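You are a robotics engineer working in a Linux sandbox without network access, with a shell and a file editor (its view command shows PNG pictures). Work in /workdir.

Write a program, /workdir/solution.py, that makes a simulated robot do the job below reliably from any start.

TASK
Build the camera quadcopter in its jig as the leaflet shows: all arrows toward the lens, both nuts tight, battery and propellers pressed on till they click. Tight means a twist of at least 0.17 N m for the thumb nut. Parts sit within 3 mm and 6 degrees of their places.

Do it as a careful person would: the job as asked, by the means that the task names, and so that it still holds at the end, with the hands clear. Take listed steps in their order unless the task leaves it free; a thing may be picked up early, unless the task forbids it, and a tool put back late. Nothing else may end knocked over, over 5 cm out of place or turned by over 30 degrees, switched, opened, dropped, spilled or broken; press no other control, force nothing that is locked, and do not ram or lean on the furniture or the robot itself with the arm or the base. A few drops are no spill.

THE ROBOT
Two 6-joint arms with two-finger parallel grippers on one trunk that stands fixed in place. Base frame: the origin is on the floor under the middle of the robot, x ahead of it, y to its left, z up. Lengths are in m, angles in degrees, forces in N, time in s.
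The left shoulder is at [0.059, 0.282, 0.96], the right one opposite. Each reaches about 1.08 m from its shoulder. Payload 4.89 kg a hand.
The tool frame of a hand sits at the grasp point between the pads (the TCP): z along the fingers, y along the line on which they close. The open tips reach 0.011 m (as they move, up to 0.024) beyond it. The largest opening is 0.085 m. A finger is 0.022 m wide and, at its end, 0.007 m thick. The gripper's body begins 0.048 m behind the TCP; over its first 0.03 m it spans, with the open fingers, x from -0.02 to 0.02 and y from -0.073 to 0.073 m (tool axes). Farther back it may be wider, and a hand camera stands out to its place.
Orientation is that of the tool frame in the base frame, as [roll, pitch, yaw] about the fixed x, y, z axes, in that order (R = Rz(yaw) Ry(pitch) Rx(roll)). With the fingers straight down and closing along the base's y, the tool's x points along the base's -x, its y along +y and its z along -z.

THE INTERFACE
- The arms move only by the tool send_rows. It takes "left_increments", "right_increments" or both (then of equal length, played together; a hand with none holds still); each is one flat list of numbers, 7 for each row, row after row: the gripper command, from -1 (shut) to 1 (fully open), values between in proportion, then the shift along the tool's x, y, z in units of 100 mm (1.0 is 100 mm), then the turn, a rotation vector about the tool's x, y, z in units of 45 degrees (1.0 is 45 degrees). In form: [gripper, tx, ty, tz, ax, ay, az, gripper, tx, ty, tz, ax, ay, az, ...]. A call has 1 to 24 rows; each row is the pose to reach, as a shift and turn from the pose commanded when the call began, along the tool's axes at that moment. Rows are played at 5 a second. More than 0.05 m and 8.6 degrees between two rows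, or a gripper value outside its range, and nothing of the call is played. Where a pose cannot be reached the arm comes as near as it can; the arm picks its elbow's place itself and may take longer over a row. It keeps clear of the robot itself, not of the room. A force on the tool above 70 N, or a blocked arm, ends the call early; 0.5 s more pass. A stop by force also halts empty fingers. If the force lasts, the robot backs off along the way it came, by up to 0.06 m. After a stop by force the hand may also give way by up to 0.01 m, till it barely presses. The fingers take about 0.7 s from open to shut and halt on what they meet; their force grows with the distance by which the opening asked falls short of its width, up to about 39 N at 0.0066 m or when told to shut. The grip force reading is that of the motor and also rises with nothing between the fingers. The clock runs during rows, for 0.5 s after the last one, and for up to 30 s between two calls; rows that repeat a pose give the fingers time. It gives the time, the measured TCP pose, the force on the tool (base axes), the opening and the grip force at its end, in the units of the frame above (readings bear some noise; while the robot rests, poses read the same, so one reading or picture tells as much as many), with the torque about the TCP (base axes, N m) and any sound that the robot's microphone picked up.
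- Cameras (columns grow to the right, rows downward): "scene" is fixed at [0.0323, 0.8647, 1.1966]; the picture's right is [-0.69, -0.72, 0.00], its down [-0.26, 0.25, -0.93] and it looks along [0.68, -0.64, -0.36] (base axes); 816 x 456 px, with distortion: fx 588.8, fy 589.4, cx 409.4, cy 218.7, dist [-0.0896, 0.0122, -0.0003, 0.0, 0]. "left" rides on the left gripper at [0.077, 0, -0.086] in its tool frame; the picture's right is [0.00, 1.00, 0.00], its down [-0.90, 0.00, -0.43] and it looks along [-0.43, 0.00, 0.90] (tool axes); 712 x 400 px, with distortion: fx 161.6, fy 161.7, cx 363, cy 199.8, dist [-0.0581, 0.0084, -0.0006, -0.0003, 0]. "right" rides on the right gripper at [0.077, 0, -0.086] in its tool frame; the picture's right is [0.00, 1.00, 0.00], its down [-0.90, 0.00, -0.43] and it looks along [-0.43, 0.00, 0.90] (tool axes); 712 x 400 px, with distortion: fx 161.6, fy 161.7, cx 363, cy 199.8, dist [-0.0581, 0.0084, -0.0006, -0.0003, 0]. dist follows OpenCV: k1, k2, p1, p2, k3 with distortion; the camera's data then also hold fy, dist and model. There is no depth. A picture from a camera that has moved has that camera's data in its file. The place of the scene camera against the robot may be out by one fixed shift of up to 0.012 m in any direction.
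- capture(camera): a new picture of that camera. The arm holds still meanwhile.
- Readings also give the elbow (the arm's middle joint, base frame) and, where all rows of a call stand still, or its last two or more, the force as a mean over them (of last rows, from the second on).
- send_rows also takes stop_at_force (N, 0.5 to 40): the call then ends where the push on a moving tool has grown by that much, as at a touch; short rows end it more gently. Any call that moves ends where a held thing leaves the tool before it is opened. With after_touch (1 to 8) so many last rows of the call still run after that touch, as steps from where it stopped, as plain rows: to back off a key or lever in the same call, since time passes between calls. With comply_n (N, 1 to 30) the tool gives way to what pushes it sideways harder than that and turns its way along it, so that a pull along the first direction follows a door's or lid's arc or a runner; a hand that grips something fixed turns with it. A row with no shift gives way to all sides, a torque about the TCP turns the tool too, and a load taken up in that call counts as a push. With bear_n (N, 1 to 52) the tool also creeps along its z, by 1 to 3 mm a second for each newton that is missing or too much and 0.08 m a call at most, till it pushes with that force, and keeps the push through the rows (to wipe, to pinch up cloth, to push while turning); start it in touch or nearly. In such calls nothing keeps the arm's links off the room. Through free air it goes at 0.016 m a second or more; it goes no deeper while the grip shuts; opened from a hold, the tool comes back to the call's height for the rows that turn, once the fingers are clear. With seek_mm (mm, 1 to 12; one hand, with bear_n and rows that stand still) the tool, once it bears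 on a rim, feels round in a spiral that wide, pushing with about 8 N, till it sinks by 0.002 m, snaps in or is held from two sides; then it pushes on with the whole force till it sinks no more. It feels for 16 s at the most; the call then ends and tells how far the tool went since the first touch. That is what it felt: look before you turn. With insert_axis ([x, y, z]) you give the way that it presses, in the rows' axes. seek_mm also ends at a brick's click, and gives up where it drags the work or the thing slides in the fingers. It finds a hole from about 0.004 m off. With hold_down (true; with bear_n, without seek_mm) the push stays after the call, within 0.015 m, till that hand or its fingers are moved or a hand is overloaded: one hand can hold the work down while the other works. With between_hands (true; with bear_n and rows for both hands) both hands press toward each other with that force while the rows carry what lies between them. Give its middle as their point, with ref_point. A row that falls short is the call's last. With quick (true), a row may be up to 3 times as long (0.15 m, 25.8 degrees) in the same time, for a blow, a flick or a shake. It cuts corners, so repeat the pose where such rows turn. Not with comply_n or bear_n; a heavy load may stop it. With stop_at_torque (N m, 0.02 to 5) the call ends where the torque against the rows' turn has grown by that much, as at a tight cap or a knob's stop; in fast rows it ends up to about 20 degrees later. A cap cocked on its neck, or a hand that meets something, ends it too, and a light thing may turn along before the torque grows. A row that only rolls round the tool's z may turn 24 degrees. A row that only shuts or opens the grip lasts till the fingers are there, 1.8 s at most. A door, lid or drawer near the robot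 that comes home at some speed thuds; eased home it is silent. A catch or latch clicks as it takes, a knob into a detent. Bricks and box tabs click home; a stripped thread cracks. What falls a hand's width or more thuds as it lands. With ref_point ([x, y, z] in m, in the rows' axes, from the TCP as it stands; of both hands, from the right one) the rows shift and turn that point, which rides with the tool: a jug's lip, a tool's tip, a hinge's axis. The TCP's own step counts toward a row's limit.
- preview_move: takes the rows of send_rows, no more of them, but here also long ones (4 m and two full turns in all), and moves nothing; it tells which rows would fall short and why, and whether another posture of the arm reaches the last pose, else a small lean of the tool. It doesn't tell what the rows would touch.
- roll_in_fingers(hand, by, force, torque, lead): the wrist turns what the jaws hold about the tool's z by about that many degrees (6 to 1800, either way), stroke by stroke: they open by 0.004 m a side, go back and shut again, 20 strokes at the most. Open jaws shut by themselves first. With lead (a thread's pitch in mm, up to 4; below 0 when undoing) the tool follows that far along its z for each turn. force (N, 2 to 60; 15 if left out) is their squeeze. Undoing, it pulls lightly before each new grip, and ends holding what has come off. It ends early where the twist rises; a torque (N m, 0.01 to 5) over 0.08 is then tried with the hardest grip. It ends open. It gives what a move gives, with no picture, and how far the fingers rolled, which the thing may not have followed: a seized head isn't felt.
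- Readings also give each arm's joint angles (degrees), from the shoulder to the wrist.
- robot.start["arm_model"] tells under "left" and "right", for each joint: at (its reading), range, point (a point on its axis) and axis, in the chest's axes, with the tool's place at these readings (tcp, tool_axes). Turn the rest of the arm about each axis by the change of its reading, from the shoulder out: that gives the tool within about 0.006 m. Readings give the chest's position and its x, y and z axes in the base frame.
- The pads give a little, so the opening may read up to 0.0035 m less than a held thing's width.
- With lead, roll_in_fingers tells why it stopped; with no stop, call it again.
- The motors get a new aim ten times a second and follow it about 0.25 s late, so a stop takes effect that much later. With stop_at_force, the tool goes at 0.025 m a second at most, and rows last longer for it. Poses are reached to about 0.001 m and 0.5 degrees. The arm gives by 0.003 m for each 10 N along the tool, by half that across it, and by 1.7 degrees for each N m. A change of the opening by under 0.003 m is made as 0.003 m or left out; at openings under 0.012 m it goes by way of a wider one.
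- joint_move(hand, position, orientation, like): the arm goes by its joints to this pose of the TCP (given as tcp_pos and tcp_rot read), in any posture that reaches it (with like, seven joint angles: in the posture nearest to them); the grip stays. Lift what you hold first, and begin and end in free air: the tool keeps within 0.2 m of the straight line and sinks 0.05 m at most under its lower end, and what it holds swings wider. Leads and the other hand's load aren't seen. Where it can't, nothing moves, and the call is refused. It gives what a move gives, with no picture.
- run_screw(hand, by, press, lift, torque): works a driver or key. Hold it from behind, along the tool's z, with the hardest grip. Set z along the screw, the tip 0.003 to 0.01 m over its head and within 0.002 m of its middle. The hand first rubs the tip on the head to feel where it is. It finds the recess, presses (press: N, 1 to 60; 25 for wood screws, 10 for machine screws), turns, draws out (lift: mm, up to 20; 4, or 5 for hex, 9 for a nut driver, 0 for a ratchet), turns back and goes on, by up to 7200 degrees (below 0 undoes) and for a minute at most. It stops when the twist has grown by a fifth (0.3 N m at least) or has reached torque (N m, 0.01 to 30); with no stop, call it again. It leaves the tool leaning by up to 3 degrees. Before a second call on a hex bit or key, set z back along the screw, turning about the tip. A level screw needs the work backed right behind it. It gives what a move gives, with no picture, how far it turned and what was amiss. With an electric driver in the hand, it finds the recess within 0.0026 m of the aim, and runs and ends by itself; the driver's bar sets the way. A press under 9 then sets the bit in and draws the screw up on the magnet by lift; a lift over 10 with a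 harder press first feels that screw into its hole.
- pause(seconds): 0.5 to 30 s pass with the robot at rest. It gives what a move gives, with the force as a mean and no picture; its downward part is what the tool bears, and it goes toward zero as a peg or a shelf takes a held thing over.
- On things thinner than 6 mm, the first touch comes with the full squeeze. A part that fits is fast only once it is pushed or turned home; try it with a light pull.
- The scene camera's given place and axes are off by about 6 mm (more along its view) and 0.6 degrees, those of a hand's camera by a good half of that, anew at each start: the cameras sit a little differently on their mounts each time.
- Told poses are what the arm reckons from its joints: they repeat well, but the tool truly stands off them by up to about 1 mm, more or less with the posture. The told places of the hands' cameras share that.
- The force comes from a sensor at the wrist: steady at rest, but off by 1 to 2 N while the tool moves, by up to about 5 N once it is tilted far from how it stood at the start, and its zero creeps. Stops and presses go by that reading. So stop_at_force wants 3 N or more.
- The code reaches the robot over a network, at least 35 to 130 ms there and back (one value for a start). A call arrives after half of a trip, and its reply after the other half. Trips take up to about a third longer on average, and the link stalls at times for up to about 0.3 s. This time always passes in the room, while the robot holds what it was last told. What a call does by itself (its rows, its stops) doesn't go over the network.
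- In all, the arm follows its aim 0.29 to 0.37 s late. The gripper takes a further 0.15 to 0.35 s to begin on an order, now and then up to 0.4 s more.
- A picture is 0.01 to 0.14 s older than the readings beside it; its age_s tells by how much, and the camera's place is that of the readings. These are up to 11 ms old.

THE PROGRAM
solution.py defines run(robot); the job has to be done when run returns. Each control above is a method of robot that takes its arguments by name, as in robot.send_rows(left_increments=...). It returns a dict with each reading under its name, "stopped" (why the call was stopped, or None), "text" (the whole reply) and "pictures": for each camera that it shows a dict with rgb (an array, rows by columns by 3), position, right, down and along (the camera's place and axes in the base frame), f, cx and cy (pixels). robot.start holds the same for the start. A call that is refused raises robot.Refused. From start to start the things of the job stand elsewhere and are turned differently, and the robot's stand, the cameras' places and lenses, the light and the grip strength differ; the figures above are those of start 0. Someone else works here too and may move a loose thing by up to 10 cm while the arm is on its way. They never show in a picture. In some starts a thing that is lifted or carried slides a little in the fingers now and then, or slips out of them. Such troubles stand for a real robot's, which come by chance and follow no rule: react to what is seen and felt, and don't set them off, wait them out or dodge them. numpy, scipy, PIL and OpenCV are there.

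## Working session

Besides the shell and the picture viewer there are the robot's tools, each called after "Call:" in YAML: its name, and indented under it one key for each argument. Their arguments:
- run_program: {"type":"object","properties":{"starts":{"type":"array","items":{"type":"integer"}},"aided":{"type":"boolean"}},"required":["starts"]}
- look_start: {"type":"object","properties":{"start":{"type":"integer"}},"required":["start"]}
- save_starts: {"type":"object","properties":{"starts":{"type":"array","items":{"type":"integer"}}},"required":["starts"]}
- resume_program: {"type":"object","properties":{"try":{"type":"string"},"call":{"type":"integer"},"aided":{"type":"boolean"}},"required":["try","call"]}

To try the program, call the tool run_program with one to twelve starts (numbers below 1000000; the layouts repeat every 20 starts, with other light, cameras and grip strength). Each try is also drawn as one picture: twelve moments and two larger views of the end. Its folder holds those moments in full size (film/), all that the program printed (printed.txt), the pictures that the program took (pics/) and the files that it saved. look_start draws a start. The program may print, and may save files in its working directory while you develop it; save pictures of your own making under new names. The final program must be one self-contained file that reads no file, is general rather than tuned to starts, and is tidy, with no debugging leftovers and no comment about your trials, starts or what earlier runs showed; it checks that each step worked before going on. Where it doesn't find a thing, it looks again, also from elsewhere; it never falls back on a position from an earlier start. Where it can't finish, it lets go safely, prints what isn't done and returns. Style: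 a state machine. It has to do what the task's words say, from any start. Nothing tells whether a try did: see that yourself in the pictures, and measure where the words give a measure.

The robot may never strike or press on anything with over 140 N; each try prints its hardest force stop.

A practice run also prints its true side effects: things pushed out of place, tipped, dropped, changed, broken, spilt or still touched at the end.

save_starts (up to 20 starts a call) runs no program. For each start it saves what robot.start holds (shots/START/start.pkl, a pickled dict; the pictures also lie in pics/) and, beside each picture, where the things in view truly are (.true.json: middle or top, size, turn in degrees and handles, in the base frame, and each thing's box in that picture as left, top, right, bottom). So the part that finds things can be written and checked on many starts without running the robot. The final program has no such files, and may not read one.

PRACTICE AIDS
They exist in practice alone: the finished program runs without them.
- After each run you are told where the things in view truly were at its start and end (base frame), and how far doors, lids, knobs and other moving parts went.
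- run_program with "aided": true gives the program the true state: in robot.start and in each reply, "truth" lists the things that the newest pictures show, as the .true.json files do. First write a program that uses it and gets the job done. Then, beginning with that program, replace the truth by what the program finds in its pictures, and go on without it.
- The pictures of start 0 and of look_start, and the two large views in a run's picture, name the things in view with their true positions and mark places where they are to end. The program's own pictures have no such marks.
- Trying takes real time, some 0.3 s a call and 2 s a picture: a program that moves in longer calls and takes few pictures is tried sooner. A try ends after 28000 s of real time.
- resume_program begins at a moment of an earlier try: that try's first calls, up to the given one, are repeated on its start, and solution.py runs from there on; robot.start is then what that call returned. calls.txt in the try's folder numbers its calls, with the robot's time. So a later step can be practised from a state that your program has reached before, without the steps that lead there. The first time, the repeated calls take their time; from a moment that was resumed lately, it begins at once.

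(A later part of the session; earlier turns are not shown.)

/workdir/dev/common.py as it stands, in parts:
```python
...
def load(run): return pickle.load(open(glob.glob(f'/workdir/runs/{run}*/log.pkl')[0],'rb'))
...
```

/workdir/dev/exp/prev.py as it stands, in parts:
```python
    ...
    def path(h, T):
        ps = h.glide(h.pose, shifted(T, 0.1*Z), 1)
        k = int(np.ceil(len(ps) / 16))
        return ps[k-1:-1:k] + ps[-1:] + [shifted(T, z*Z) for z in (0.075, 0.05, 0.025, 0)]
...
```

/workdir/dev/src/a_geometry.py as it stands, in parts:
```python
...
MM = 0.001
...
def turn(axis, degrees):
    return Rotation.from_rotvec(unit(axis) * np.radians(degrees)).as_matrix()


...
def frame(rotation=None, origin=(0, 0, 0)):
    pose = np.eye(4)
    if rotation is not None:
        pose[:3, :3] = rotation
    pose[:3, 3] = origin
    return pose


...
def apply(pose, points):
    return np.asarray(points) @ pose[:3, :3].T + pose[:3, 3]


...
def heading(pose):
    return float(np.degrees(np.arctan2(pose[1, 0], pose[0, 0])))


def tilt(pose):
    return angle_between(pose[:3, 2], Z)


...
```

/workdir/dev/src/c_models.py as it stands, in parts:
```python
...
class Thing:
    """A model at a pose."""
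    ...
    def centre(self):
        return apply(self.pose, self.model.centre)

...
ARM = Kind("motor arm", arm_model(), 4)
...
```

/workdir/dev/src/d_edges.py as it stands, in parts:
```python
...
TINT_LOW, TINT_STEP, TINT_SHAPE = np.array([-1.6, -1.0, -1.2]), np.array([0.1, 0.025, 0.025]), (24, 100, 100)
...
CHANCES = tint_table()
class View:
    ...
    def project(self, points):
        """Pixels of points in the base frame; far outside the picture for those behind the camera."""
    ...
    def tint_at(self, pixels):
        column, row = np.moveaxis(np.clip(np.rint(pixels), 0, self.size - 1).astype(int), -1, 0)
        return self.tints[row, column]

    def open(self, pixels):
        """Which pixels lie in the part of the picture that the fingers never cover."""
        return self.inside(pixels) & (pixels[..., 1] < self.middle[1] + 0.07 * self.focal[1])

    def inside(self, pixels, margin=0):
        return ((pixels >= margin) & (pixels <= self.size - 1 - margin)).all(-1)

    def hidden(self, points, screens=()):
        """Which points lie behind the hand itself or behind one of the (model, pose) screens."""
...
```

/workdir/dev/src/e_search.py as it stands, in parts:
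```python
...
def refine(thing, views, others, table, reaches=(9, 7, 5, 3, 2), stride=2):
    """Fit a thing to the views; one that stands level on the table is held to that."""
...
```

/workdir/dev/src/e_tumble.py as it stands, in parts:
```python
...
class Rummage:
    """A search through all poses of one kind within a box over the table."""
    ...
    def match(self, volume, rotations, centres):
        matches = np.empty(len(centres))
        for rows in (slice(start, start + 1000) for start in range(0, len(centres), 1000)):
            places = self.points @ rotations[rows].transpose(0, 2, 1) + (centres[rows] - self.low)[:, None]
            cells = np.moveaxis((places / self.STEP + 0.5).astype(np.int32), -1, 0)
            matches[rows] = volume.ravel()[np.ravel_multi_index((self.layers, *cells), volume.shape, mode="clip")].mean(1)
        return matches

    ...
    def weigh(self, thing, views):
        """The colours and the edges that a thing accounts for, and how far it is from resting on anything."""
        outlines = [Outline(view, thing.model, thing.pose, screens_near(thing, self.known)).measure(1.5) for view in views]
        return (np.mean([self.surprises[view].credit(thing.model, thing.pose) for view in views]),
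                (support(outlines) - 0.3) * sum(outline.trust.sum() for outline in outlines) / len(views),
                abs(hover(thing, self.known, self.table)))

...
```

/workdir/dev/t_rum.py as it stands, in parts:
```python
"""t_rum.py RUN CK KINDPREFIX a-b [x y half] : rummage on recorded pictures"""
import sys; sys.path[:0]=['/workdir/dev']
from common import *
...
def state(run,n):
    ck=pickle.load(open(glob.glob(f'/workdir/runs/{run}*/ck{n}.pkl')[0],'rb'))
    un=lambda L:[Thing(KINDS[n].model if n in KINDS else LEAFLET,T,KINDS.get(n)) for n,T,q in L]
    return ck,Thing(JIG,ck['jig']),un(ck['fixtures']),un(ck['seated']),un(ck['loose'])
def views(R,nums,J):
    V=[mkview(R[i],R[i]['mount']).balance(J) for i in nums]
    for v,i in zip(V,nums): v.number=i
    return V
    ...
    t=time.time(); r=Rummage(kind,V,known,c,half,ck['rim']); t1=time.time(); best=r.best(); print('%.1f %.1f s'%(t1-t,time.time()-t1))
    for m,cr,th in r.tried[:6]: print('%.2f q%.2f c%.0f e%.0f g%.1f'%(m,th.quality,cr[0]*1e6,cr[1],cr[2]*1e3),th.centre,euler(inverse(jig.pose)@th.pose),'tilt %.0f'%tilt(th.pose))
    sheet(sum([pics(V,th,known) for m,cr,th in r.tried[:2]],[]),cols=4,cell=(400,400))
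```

View /tmp/a.png

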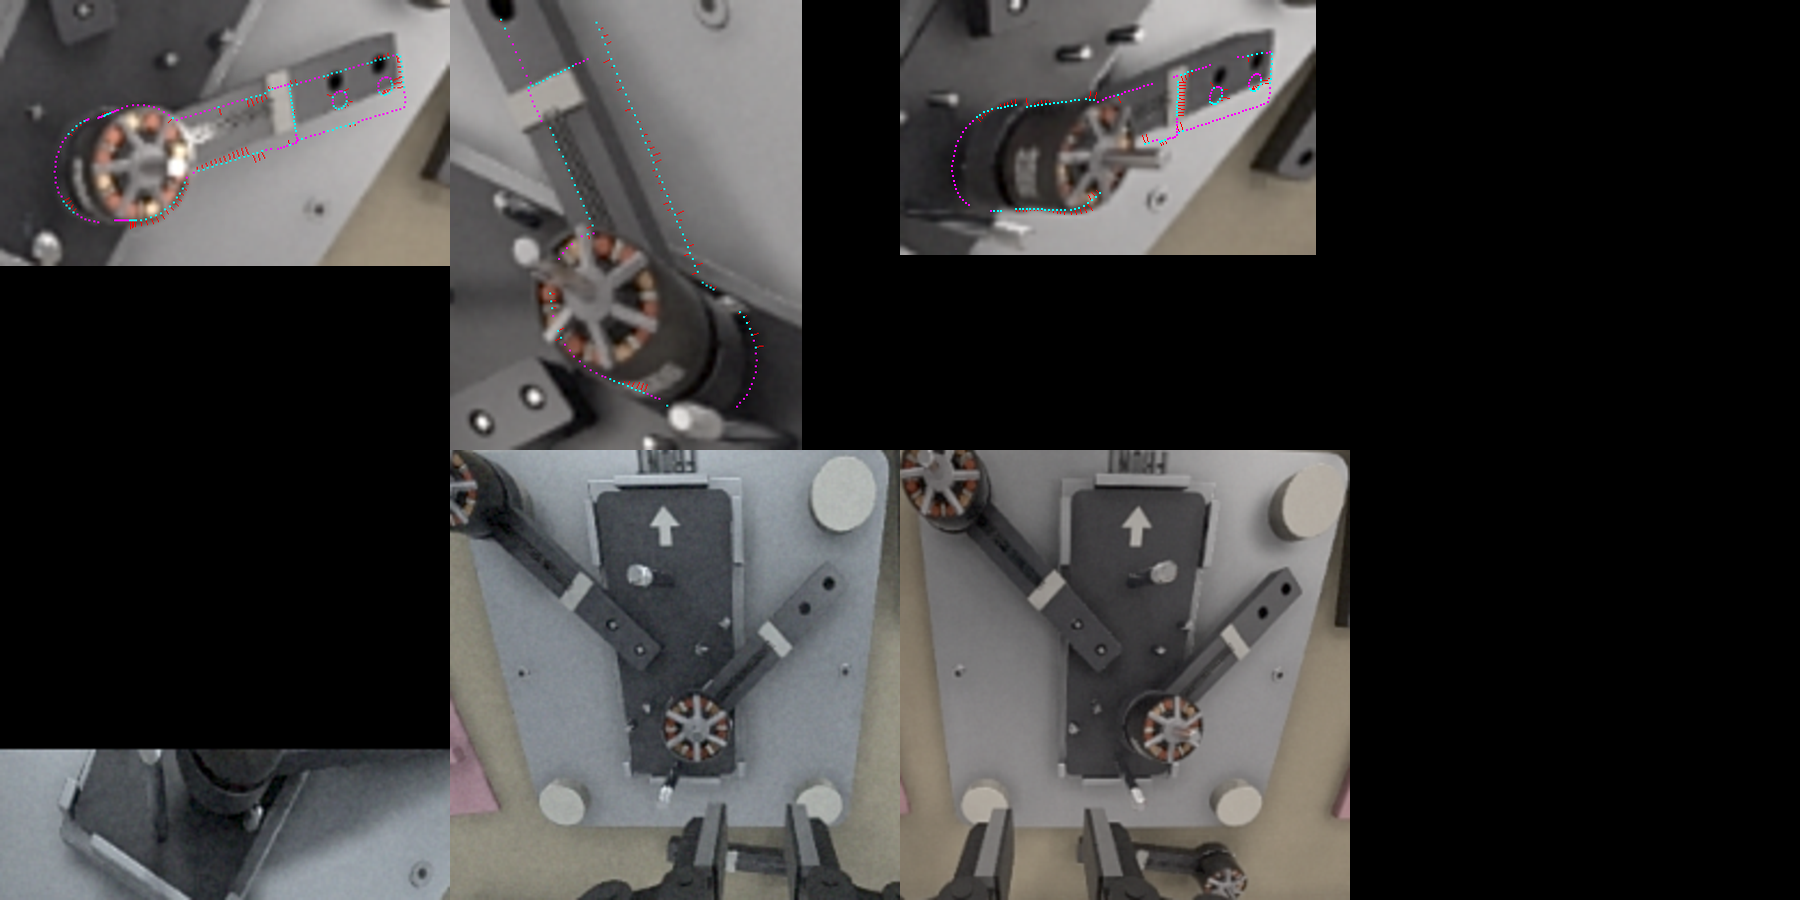

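```bash
cd /workdir && cat > /tmp/v8.py <<'EOF'
import sys; sys.path[:0]=['/workdir/dev']
from t_rum import *
run='044_start206'; R=load(run); ck,jig,fx,se,lo=state(run,219); kind=ARM
V=views(R,range(78,82),jig.pose); known=[jig]+fx+se+lo; c=jig.pose[:3,3]
V2=views(R,[118,119,129],jig.pose)
out=[]
for yaw in (-50,-44,-38):
  for dx in (-.006,0,.006):
    for dy in (-.006,0,.006):
        Rm=turn(Z,yaw)@turn(Y,-8); pose=frame(Rm,np.array([.718+dx,.04+dy,.779])-Rm@kind.model.centre)
        t=refine(Thing(kind.model,pose,kind),V+V2,known,c[2],(9,6,4,3,2,1.5)); out.append((t.quality,t))
out.sort(key=lambda o:-o[0]); t=out[0][1]; pickle.dump(t.pose,open('/tmp/true206.pkl','wb'))
for W in (V,V2):
    r=Rummage(kind,W,known,c,.17,ck['rim']); u=refine(Thing(kind.model,t.pose,kind),W,known,c[2],(3,2,1.5))
    w=r.weigh(u,W); print('q%.2f'%u.quality,u.centre,'tilt %.0f yaw %.0f'%(tilt(u.pose),heading(u.pose)),'c%.0f e%.0f g%.1f'%(w[0]*1e6,w[1],w[2]*1e3),'match',r.match(r.volume,u.pose[None,:3,:3],u.centre[None]))
top=np.array([(110+r*np.cos(a),r*np.sin(a),29) for r in np.arange(6,13,.5) for a in np.linspace(0,6.28,60)])*MM
sh=np.array([(x,y,10.3) for x in np.r_[22:50,62:90] for y in (-5,-3,3,5)])*MM
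def rep(V,pose):
  for v in V:
    for name,P in (('top',top),('shank',sh)):
        if v.hidden(apply(pose,P)).mean()>.1 or not v.inside(v.project(apply(pose,P))).all(): continue
        ti=v.tint_at(v.project(apply(pose,P))); T=np.array(np.unravel_index(ti,TINT_SHAPE)).T*TINT_STEP+TINT_LOW
        print(v.number,name,{k:round(float(c[ti].mean()),2) for k,c in CHANCES.items() if c[ti].mean()>.04 and k not in('laden','hole')},np.percentile(T,[15,50,85],axis=0).T.round(2).tolist())
rep(V+V2,t.pose); print(); rep(V2,se[0].pose)
EOF
export OMP_NUM_THREADS=1; python /tmp/v8.py
```

```text
q0.49 [0.718 0.041 0.779] tilt 13 yaw -46 c-18 e32 g0.2 match [-0.083]
q0.45 [0.719 0.041 0.78 ] tilt 14 yaw -45 c270 e40 g0.2 match [0.03]
78 top {'table': 0.12, 'grey': 0.18, 'dark': 0.2, 'white': 0.11, 'pink': 0.12, 'red': 0.12, 'orange': 0.08, 'yellow': 0.12, 'metal': 0.74} [[-0.7, -0.2, 0.2], [-0.05, 0.07, 0.25], [-0.2, -0.02, 0.13]]
78 shank {'grey': 0.75, 'dark': 0.34, 'white': 0.25, 'metal': 0.98} [[-0.5, -0.3, -0.2], [-0.07, -0.07, -0.07], [-0.25, -0.22, -0.2]]
79 top {'table': 0.09, 'grey': 0.22, 'dark': 0.39, 'white': 0.09, 'pink': 0.05, 'purple': 0.04, 'red': 0.14, 'yellow': 0.05, 'metal': 0.85} [[-1.1, -0.5, -0.1], [-0.07, 0.0, 0.23], [-0.22, -0.12, 0.1]]
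80 top {'table': 0.08, 'grey': 0.27, 'dark': 0.42, 'white': 0.09, 'pink': 0.11, 'purple': 0.08, 'metal': 0.78} [[-0.7, -0.4, -0.1], [-0.05, 0.0, 0.1], [-0.2, -0.15, -0.05]]
81 top {'table': 0.11, 'grey': 0.21, 'dark': 0.45, 'white': 0.07, 'pink': 0.05, 'purple': 0.07, 'red': 0.04, 'yellow': 0.05, 'metal': 0.82} [[-1.0, -0.5, -0.1], [-0.05, 0.0, 0.1], [-0.2, -0.15, 0.0]]
81 shank {'grey': 0.27, 'dark': 0.58, 'white': 0.08, 'purple': 0.07, 'metal': 0.95} [[-0.7, -0.6, -0.4], [-0.07, -0.07, -0.02], [-0.25, -0.22, -0.15]]
119 top {'table': 0.07, 'grey': 0.16, 'dark': 0.41, 'white': 0.05, 'pink': 0.05, 'purple': 0.06, 'red': 0.16, 'yellow': 0.06, 'metal': 0.86} [[-1.2, -0.7, -0.2], [-0.05, 0.05, 0.25], [-0.2, -0.1, 0.1]]
119 shank {'grey': 0.19, 'dark': 0.75, 'white': 0.06, 'purple': 0.06, 'metal': 0.99} [[-1.1, -0.8, -0.5], [-0.1, -0.07, -0.07], [-0.27, -0.25, -0.22]]
129 top {'table': 0.09, 'grey': 0.24, 'dark': 0.32, 'white': 0.09, 'pink': 0.07, 'purple': 0.05, 'red': 0.12, 'orange': 0.04, 'yellow': 0.08, 'metal': 0.82} [[-1.0, -0.4, 0.0], [-0.05, 0.03, 0.18], [-0.2, -0.1, 0.1]]
129 shank {'grey': 0.28, 'dark': 0.65, 'white': 0.08, 'purple': 0.07, 'metal': 0.99} [[-0.8, -0.6, -0.5], [-0.1, -0.07, -0.07], [-0.25, -0.25, -0.22]]

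119 top {'grey': 0.18, 'dark': 0.48, 'white': 0.06, 'purple': 0.05, 'red': 0.16, 'yellow': 0.06, 'metal': 0.93} [[-1.5, -0.8, -0.3], [-0.07, 0.0, 0.23], [-0.22, -0.15, 0.13]]
119 shank {'dark': 0.91, 'purple': 0.05, 'metal': 1.0} [[-1.2, -1.0, -1.0], [-0.12, -0.1, -0.05], [-0.3, -0.27, -0.25]]
129 top {'grey': 0.25, 'dark': 0.39, 'white': 0.08, 'purple': 0.04, 'red': 0.2, 'orange': 0.04, 'yellow': 0.06, 'metal': 0.94} [[-1.5, -0.8, -0.2], [-0.07, 0.03, 0.28], [-0.22, -0.1, 0.23]]
129 shank {'dark': 0.91, 'purple': 0.05, 'metal': 1.0} [[-1.3, -1.0, -0.9], [-0.1, -0.1, -0.07], [-0.3, -0.3, -0.27]]
```

```bash
cd /workdir; ls dev dev/src; cat dev/conf.json; wc -l dev/src/*.py
```

```text
dev:
batt.py
build.py
calib0.py
colours.pkl
common.py
conf.json
detect.py
edit.py
exp
fake.py
final_1145.py
found
jigs.pkl
jigs.py
labels.py
lint.py
m_jig.py
m_jig2.py
m_jig3.py
m_parts.py
m_pins.py
mounts003.pkl
ortho.py
settle.py
shape.py
shown.py
src
src_bak_0600
src_bak_1000
src_bak_1215
src_bak_1430
src_bak_1715
src_bak_1935
sum.py
t_cal.py
t_draw.py
t_drop.py
t_fit.py
t_fuzz.py
t_plan.py
t_room.py
t_rum.py
t_rum_all.py
t_rum_one.py
t_survey.py
t_swing.py
t_turn.py
t_why.py
util.py
xarm.py

dev/src:
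a_geometry.py
b_solids.py
c_hand_shape.py
c_models.py
d_edges.py
e_search.py
e_tumble.py
f_jig.py
g_motion.py
h_world.py
i_plan.py
j_look.py
k_job.py
{"stop":99,"p":0.3}
    85 dev/src/a_geometry.py
   221 dev/src/b_solids.py
    35 dev/src/c_hand_shape.py
   166 dev/src/c_models.py
   258 dev/src/d_edges.py
   208 dev/src/e_search.py
   162 dev/src/e_tumble.py
    67 dev/src/f_jig.py
   206 dev/src/g_motion.py
   142 dev/src/h_world.py
   414 dev/src/i_plan.py
   323 dev/src/j_look.py
   434 dev/src/k_job.py
  2721 total
```

```bash
cd /workdir; cat dev/src/e_tumble.py; cat /tmp/v3.py
```

```text
from e_search import *  # DEV


# ---------------------------------------------------------------- finding a part that may lie any way up

QUARTER_TURNS = Rotation.create_group("O").as_matrix()


class Surprise:
    """How much better each colour explains the pixels of a view than the known things do. Past the table's rim none does."""

    def __init__(self, view, colours, known, box, rim):
        pixels = view.project(np.array(list(itertools.product(*np.linspace(*box, 5).T))))
        self.view, self.low = view, np.clip(pixels.min(0), 0, view.size - 2).astype(int)
        high = np.clip(pixels.max(0), self.low + 2, view.size).astype(int)
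        grid = np.stack(np.meshgrid(*map(np.arange, self.low, high)), -1)
        self.rays, self.shape, tints = view.rays(grid), grid.shape[:2], view.tint_at(grid)
        self.depth = (view.eye[2] - box[0][2]) / np.maximum(-self.rays[:, 2], 1e-3)
        expected = np.full(len(self.rays), "table", "U6")
        for model, pose in view.screens + [(thing.model, thing.pose) for thing in known]:
            rows, self.depth[rows], expected[rows] = self.cover(model, pose)
        near = {colour: ndimage.maximum_filter((expected == colour).reshape(self.shape), 7 if colour == "hand" else 3)
                for colour in set(expected)}
        self.depth[near.pop("hand", np.zeros(self.shape, bool)).ravel()] = 0
        explained = np.max([CHANCES[colour][tints] * patch for colour, patch in near.items()] + [0 * tints], axis=0)
        most = inset(rim, view.eye + self.rays * self.depth[:, None]) > 0
        self.gains = {colour: np.minimum((CHANCES[colour][tints] - explained).ravel(), most, dtype=np.float32) for colour in colours}

    def cover(self, model, pose):
        """The pixels at which a model would stand in front of all that is known, with its depth and colour there."""
        to_centre = apply(pose, model.centre) - self.view.eye
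        rows = np.flatnonzero(to_centre @ to_centre - (self.rays @ to_centre) ** 2 < model.radius ** 2)
        depth, which, face = model.cast(apply(inverse(pose), self.view.eye), self.rays[rows] @ pose[:3, :3])
        front = depth < self.depth[rows]
        return rows[front], depth[front], model.colours(which, face)[front]

    def credit(self, model, pose):
        """The area that a model at a pose explains better than it was, less that which it explains worse."""
        rows, depth, colours = self.cover(model, pose)
        areas = (depth * (self.rays[rows] @ self.view.pose[:3, 2]) ** 1.5) ** 2 / self.view.focal.prod()
        return sum(areas[colours == colour] @ gains[rows[colours == colour]] for colour, gains in self.gains.items())

    def seen(self, points):
        """Those of the points that no known thing hides, and their pixels."""
        pixels = np.rint(self.view.project(points) - self.low).astype(int)
        rows = np.flatnonzero(((pixels >= 0) & (pixels < self.shape[::-1])).all(1))
        cells = pixels[rows, 1] * self.shape[1] + pixels[rows, 0]
        clear = np.linalg.norm(points[rows] - self.view.eye, axis=1) < self.depth[cells] + MM
        return rows[clear], cells[clear]


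class Rummage:
    """A search through all poses of one kind within a box over the table."""

    STEP = 2.5 * MM

    def __init__(self, kind, views, known, centre, half, rim):
        self.kind, self.views, self.known, self.table = kind, views, known, centre[2]
        self.chance, patches = np.random.default_rng(0), kind.model.patches
        self.points = np.vstack(list(patches.values())) - kind.model.centre
        self.layers = np.repeat(np.arange(len(patches)), [len(points) for points in patches.values()])
        floor, heights = plan_grid(centre, half, self.STEP).transpose(1, 0, 2), np.arange(-1, 48) * self.STEP
        self.low, spots = floor[0, 0] + heights[0] * Z, floor.reshape(-1, 3)
        box = floor[0, 0], floor[-1, -1] + heights[-1] * Z
        self.surprises = {view: Surprise(view, patches, known, box, rim) for view in views}
        total = np.zeros((len(patches), len(spots), len(heights)), np.float32)
        weights = np.full(total.shape[1:], 0.3, np.float32)
        for view, surprise in self.surprises.items():
            slant = np.linalg.norm((spots - view.eye)[:, :2], axis=1) / (view.eye[2] - self.table)
            near = np.flatnonzero(slant < 1.4)
            weight = (1 + slant[near] ** 2) ** -2
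            weights[near] += 0.4 * weight[:, None]
            for k, height in enumerate(heights):
                rows, cells = surprise.seen(spots[near] + height * Z)
                total[:, near[rows], k] += weight[rows] * [gains[cells] for gains in surprise.gains.values()]
                weights[near[rows], k] += 0.6 * weight[rows]
        total /= weights
        self.volume = total.reshape(len(patches), *floor.shape[:2], len(heights))
        self.volume[:, inset(rim, floor) < 0] = -1
        self.volume[:, [0, -1]] = self.volume[:, :, [0, -1]] = self.volume[..., [0, -1]] = -0.5

    def match(self, volume, rotations, centres):
        matches = np.empty(len(centres))
        for rows in (slice(start, start + 1000) for start in range(0, len(centres), 1000)):
            places = self.points @ rotations[rows].transpose(0, 2, 1) + (centres[rows] - self.low)[:, None]
            cells = np.moveaxis((places / self.STEP + 0.5).astype(np.int32), -1, 0)
            matches[rows] = volume.ravel()[np.ravel_multi_index((self.layers, *cells), volume.shape, mode="clip")].mean(1)
        return matches

    def climb(self, volume, rotations, centres, strides, keep=None, freedom=1):
        """Let poses wander uphill by random strides. Gives the best of them, in order."""
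        matches = self.match(volume, rotations, centres)
        levers = np.sqrt(np.sum(self.points ** 2) / len(self.points) - np.mean(self.points ** 2, axis=0))
        for stride in strides:
            steps = self.chance.normal(size=(2, len(centres), 3)) * stride * self.chance.uniform(0.1, 1, (2, len(centres), 1))
            tried = rotations @ Rotation.from_rotvec(freedom * steps[0] / levers).as_matrix(), centres + steps[1]
            better = (tried_matches := self.match(volume, *tried)) > matches
            rotations[better], centres[better], matches[better] = tried[0][better], tried[1][better], tried_matches[better]
        best = np.argsort(-matches)[:keep]
        return rotations[best], centres[best]

    def distinct(self, rotations, centres, count):
        """The first few poses that differ from one another."""
        ahead = rotations[:, :, 0] * bool(self.kind.period)
        ahead = ahead if self.kind.period == 360 else (ahead[:, :, None] * ahead[:, None]).reshape(-1, 9)
        traits, chosen = np.c_[centres / 0.012, rotations[:, :, 2] / 0.6, ahead / 0.6], []
        for i, trait in enumerate(traits):
            if len(chosen) < count and np.all(np.linalg.norm(traits[chosen] - trait, axis=1) > 1):
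                chosen.append(i)
        return rotations[chosen], centres[chosen]

    def swarm(self, count, freedom):
        """The best of many poses that are thrown at the clues and may turn about the axes that freedom picks."""
        clues = np.argpartition(-self.volume.ravel(), 3000)[:3000]
        odds = self.volume.ravel()[clues].astype(float).clip(0.01) ** 3
        layers, *cells = np.unravel_index(self.chance.choice(clues, count, p=odds / odds.sum()), self.volume.shape)
        anchors = (self.chance.random((count, len(self.layers))) * (layers[:, None] == self.layers)).argmax(1)
        rotations = Rotation.from_rotvec(self.chance.normal(0, 9, (count, 3)) * freedom).as_matrix()
        centres = self.low + np.transpose(cells) * self.STEP - np.einsum("nij,nj->ni", rotations, self.points[anchors])
        size, blurred = 0.3 * self.kind.model.radius, ndimage.gaussian_filter(self.volume, (0, 1.2, 1.2, 1.2))
        for rounds, stride, keep in ((8, size, count // 4), (20, size / 2, count // 12), (50, 2 * MM, None)):
            rotations, centres = self.climb(blurred, rotations, centres, [stride] * rounds, keep, freedom)
        return self.distinct(rotations, centres, 8)

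    def poses(self):
        """The poses that fit the colours best: upright ones, and free ones that are tried on all their sides."""
        rotations, centres = self.swarm(12000, 1)
        axis = np.eye(3)[np.abs(rotations[0, 2]).argmax()]
        level = align(rotations[0] @ axis * np.sign(rotations[0, 2] @ axis), Z) @ rotations[0] @ QUARTER_TURNS
        groups = [self.swarm(3000, Z), self.climb(self.volume, level, np.tile(centres[0], (len(level), 1)), []),
                  self.climb(self.volume, (rotations[:, None] @ QUARTER_TURNS).reshape(-1, 3, 3),
                             np.repeat(centres, len(level), 0), np.geomspace(3 * MM, MM, 120))]
        return [frame(rotation, centre - rotation @ self.kind.model.centre)
                for group in groups for rotation, centre in zip(*self.distinct(*group, 14))]

    def weigh(self, thing, views):
        """The colours and the edges that a thing accounts for, and how far it is from resting on anything."""
        outlines = [Outline(view, thing.model, thing.pose, screens_near(thing, self.known)).measure(1.5) for view in views]
        return (np.mean([self.surprises[view].credit(thing.model, thing.pose) for view in views]),
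                (support(outlines) - 0.3) * sum(outline.trust.sum() for outline in outlines) / len(views),
                abs(hover(thing, self.known, self.table)))

    def best(self, hints):
        """The likeliest thing, at one of the hinted poses or any other, if there is a likely one."""
        things, weights = [], []
        for pose in [*hints, *self.poses()]:
            views = best_views(self.views, apply(pose, self.kind.model.centre), 5)
            thing = views and refine(Thing(self.kind.model, pose, self.kind), views, self.known, self.table, (6, 4, 3, 2, 1.5))
            weight = thing and thing.quality > DOUBTFUL and self.weigh(thing, views)
            if weight and fits_in(grounded(thing, self.known, self.table), self.known, self.table):
                things.append(thing)
                weights.append(weight)
        self.tried = []  # DEV
        if not things:
            return None
        colours, edges, gaps = np.transpose(weights)
        merits = (2 * colours / max(colours.max(), 0.15 * self.kind.model.radius ** 2) + 0.7 * edges / max(edges.max(), 1) - 0.07 * np.minimum(gaps / MM, 5)
                  + [0.08 * (tilt(thing.pose) < 30) for thing in things])
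        self.tried = sorted(zip(merits, weights, things), key=lambda t: -t[0])  # DEV
        note("rummage", self.kind.name, [(round(float(m), 2), round(t.quality, 2), round(c[0] * 1e6), round(tilt(t.pose))) for m, c, t in self.tried[:4]])  # DEV
        best = merits.argmax()
        return things[best] if colours[best] > 0 or things[best].quality > PLAUSIBLE else None
import sys; sys.path[:0]=['/workdir/dev']
from t_rum import *
import e_tumble
run,n,name,rng=sys.argv[1:5]; R=load(run); ck,jig,fx,se,lo=state(run,n)
kind=next(k for k in PARTS if k.name.startswith(name)); a,b=map(int,rng.split('-'))
V=views(R,range(a,b+1),jig.pose)
c=jig.pose[:3,3]; half=.17
known=[jig]+fx+se+lo
print([(t.kind.name,t.centre) for t in lo if t.kind is kind])
r=Rummage(kind,V,known,c,half,ck['rim'])
out=[]
for pose in r.poses():
    vs=best_views(V,apply(pose,kind.model.centre),5)
    if not vs: print('noviews',apply(pose,kind.model.centre)); continue
    m=r.match(r.volume,pose[None,:3,:3],apply(pose,kind.model.centre)[None])[0]
    t=refine(Thing(kind.model,pose,kind),vs,known,c[2],(6,4,3,2,1.5))
    w=r.weigh(t,vs); out.append((w[0],t))
    print('%.2f'%m,apply(pose,kind.model.centre),len(vs),'q%.2f'%t.quality,t.centre,'tilt %.0f yaw %.0f'%(tilt(t.pose),heading(t.pose)),'c%.0f e%.0f g%.1f'%(w[0]*1e6,w[1],w[2]*1e3),'ov %.2f'%overlap(t,known))
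out.sort(key=lambda o:-o[0])
ims=sum([pics(V,th,known) for m,th in out[:2]],[])
for v in V:
    s=r.surprises[v]; g=s.gains['dark'].reshape(s.shape)
    ims.append(Image.fromarray((127+127*g).astype('u1')))
sheet(ims,cols=4,cell=(450,400))
```

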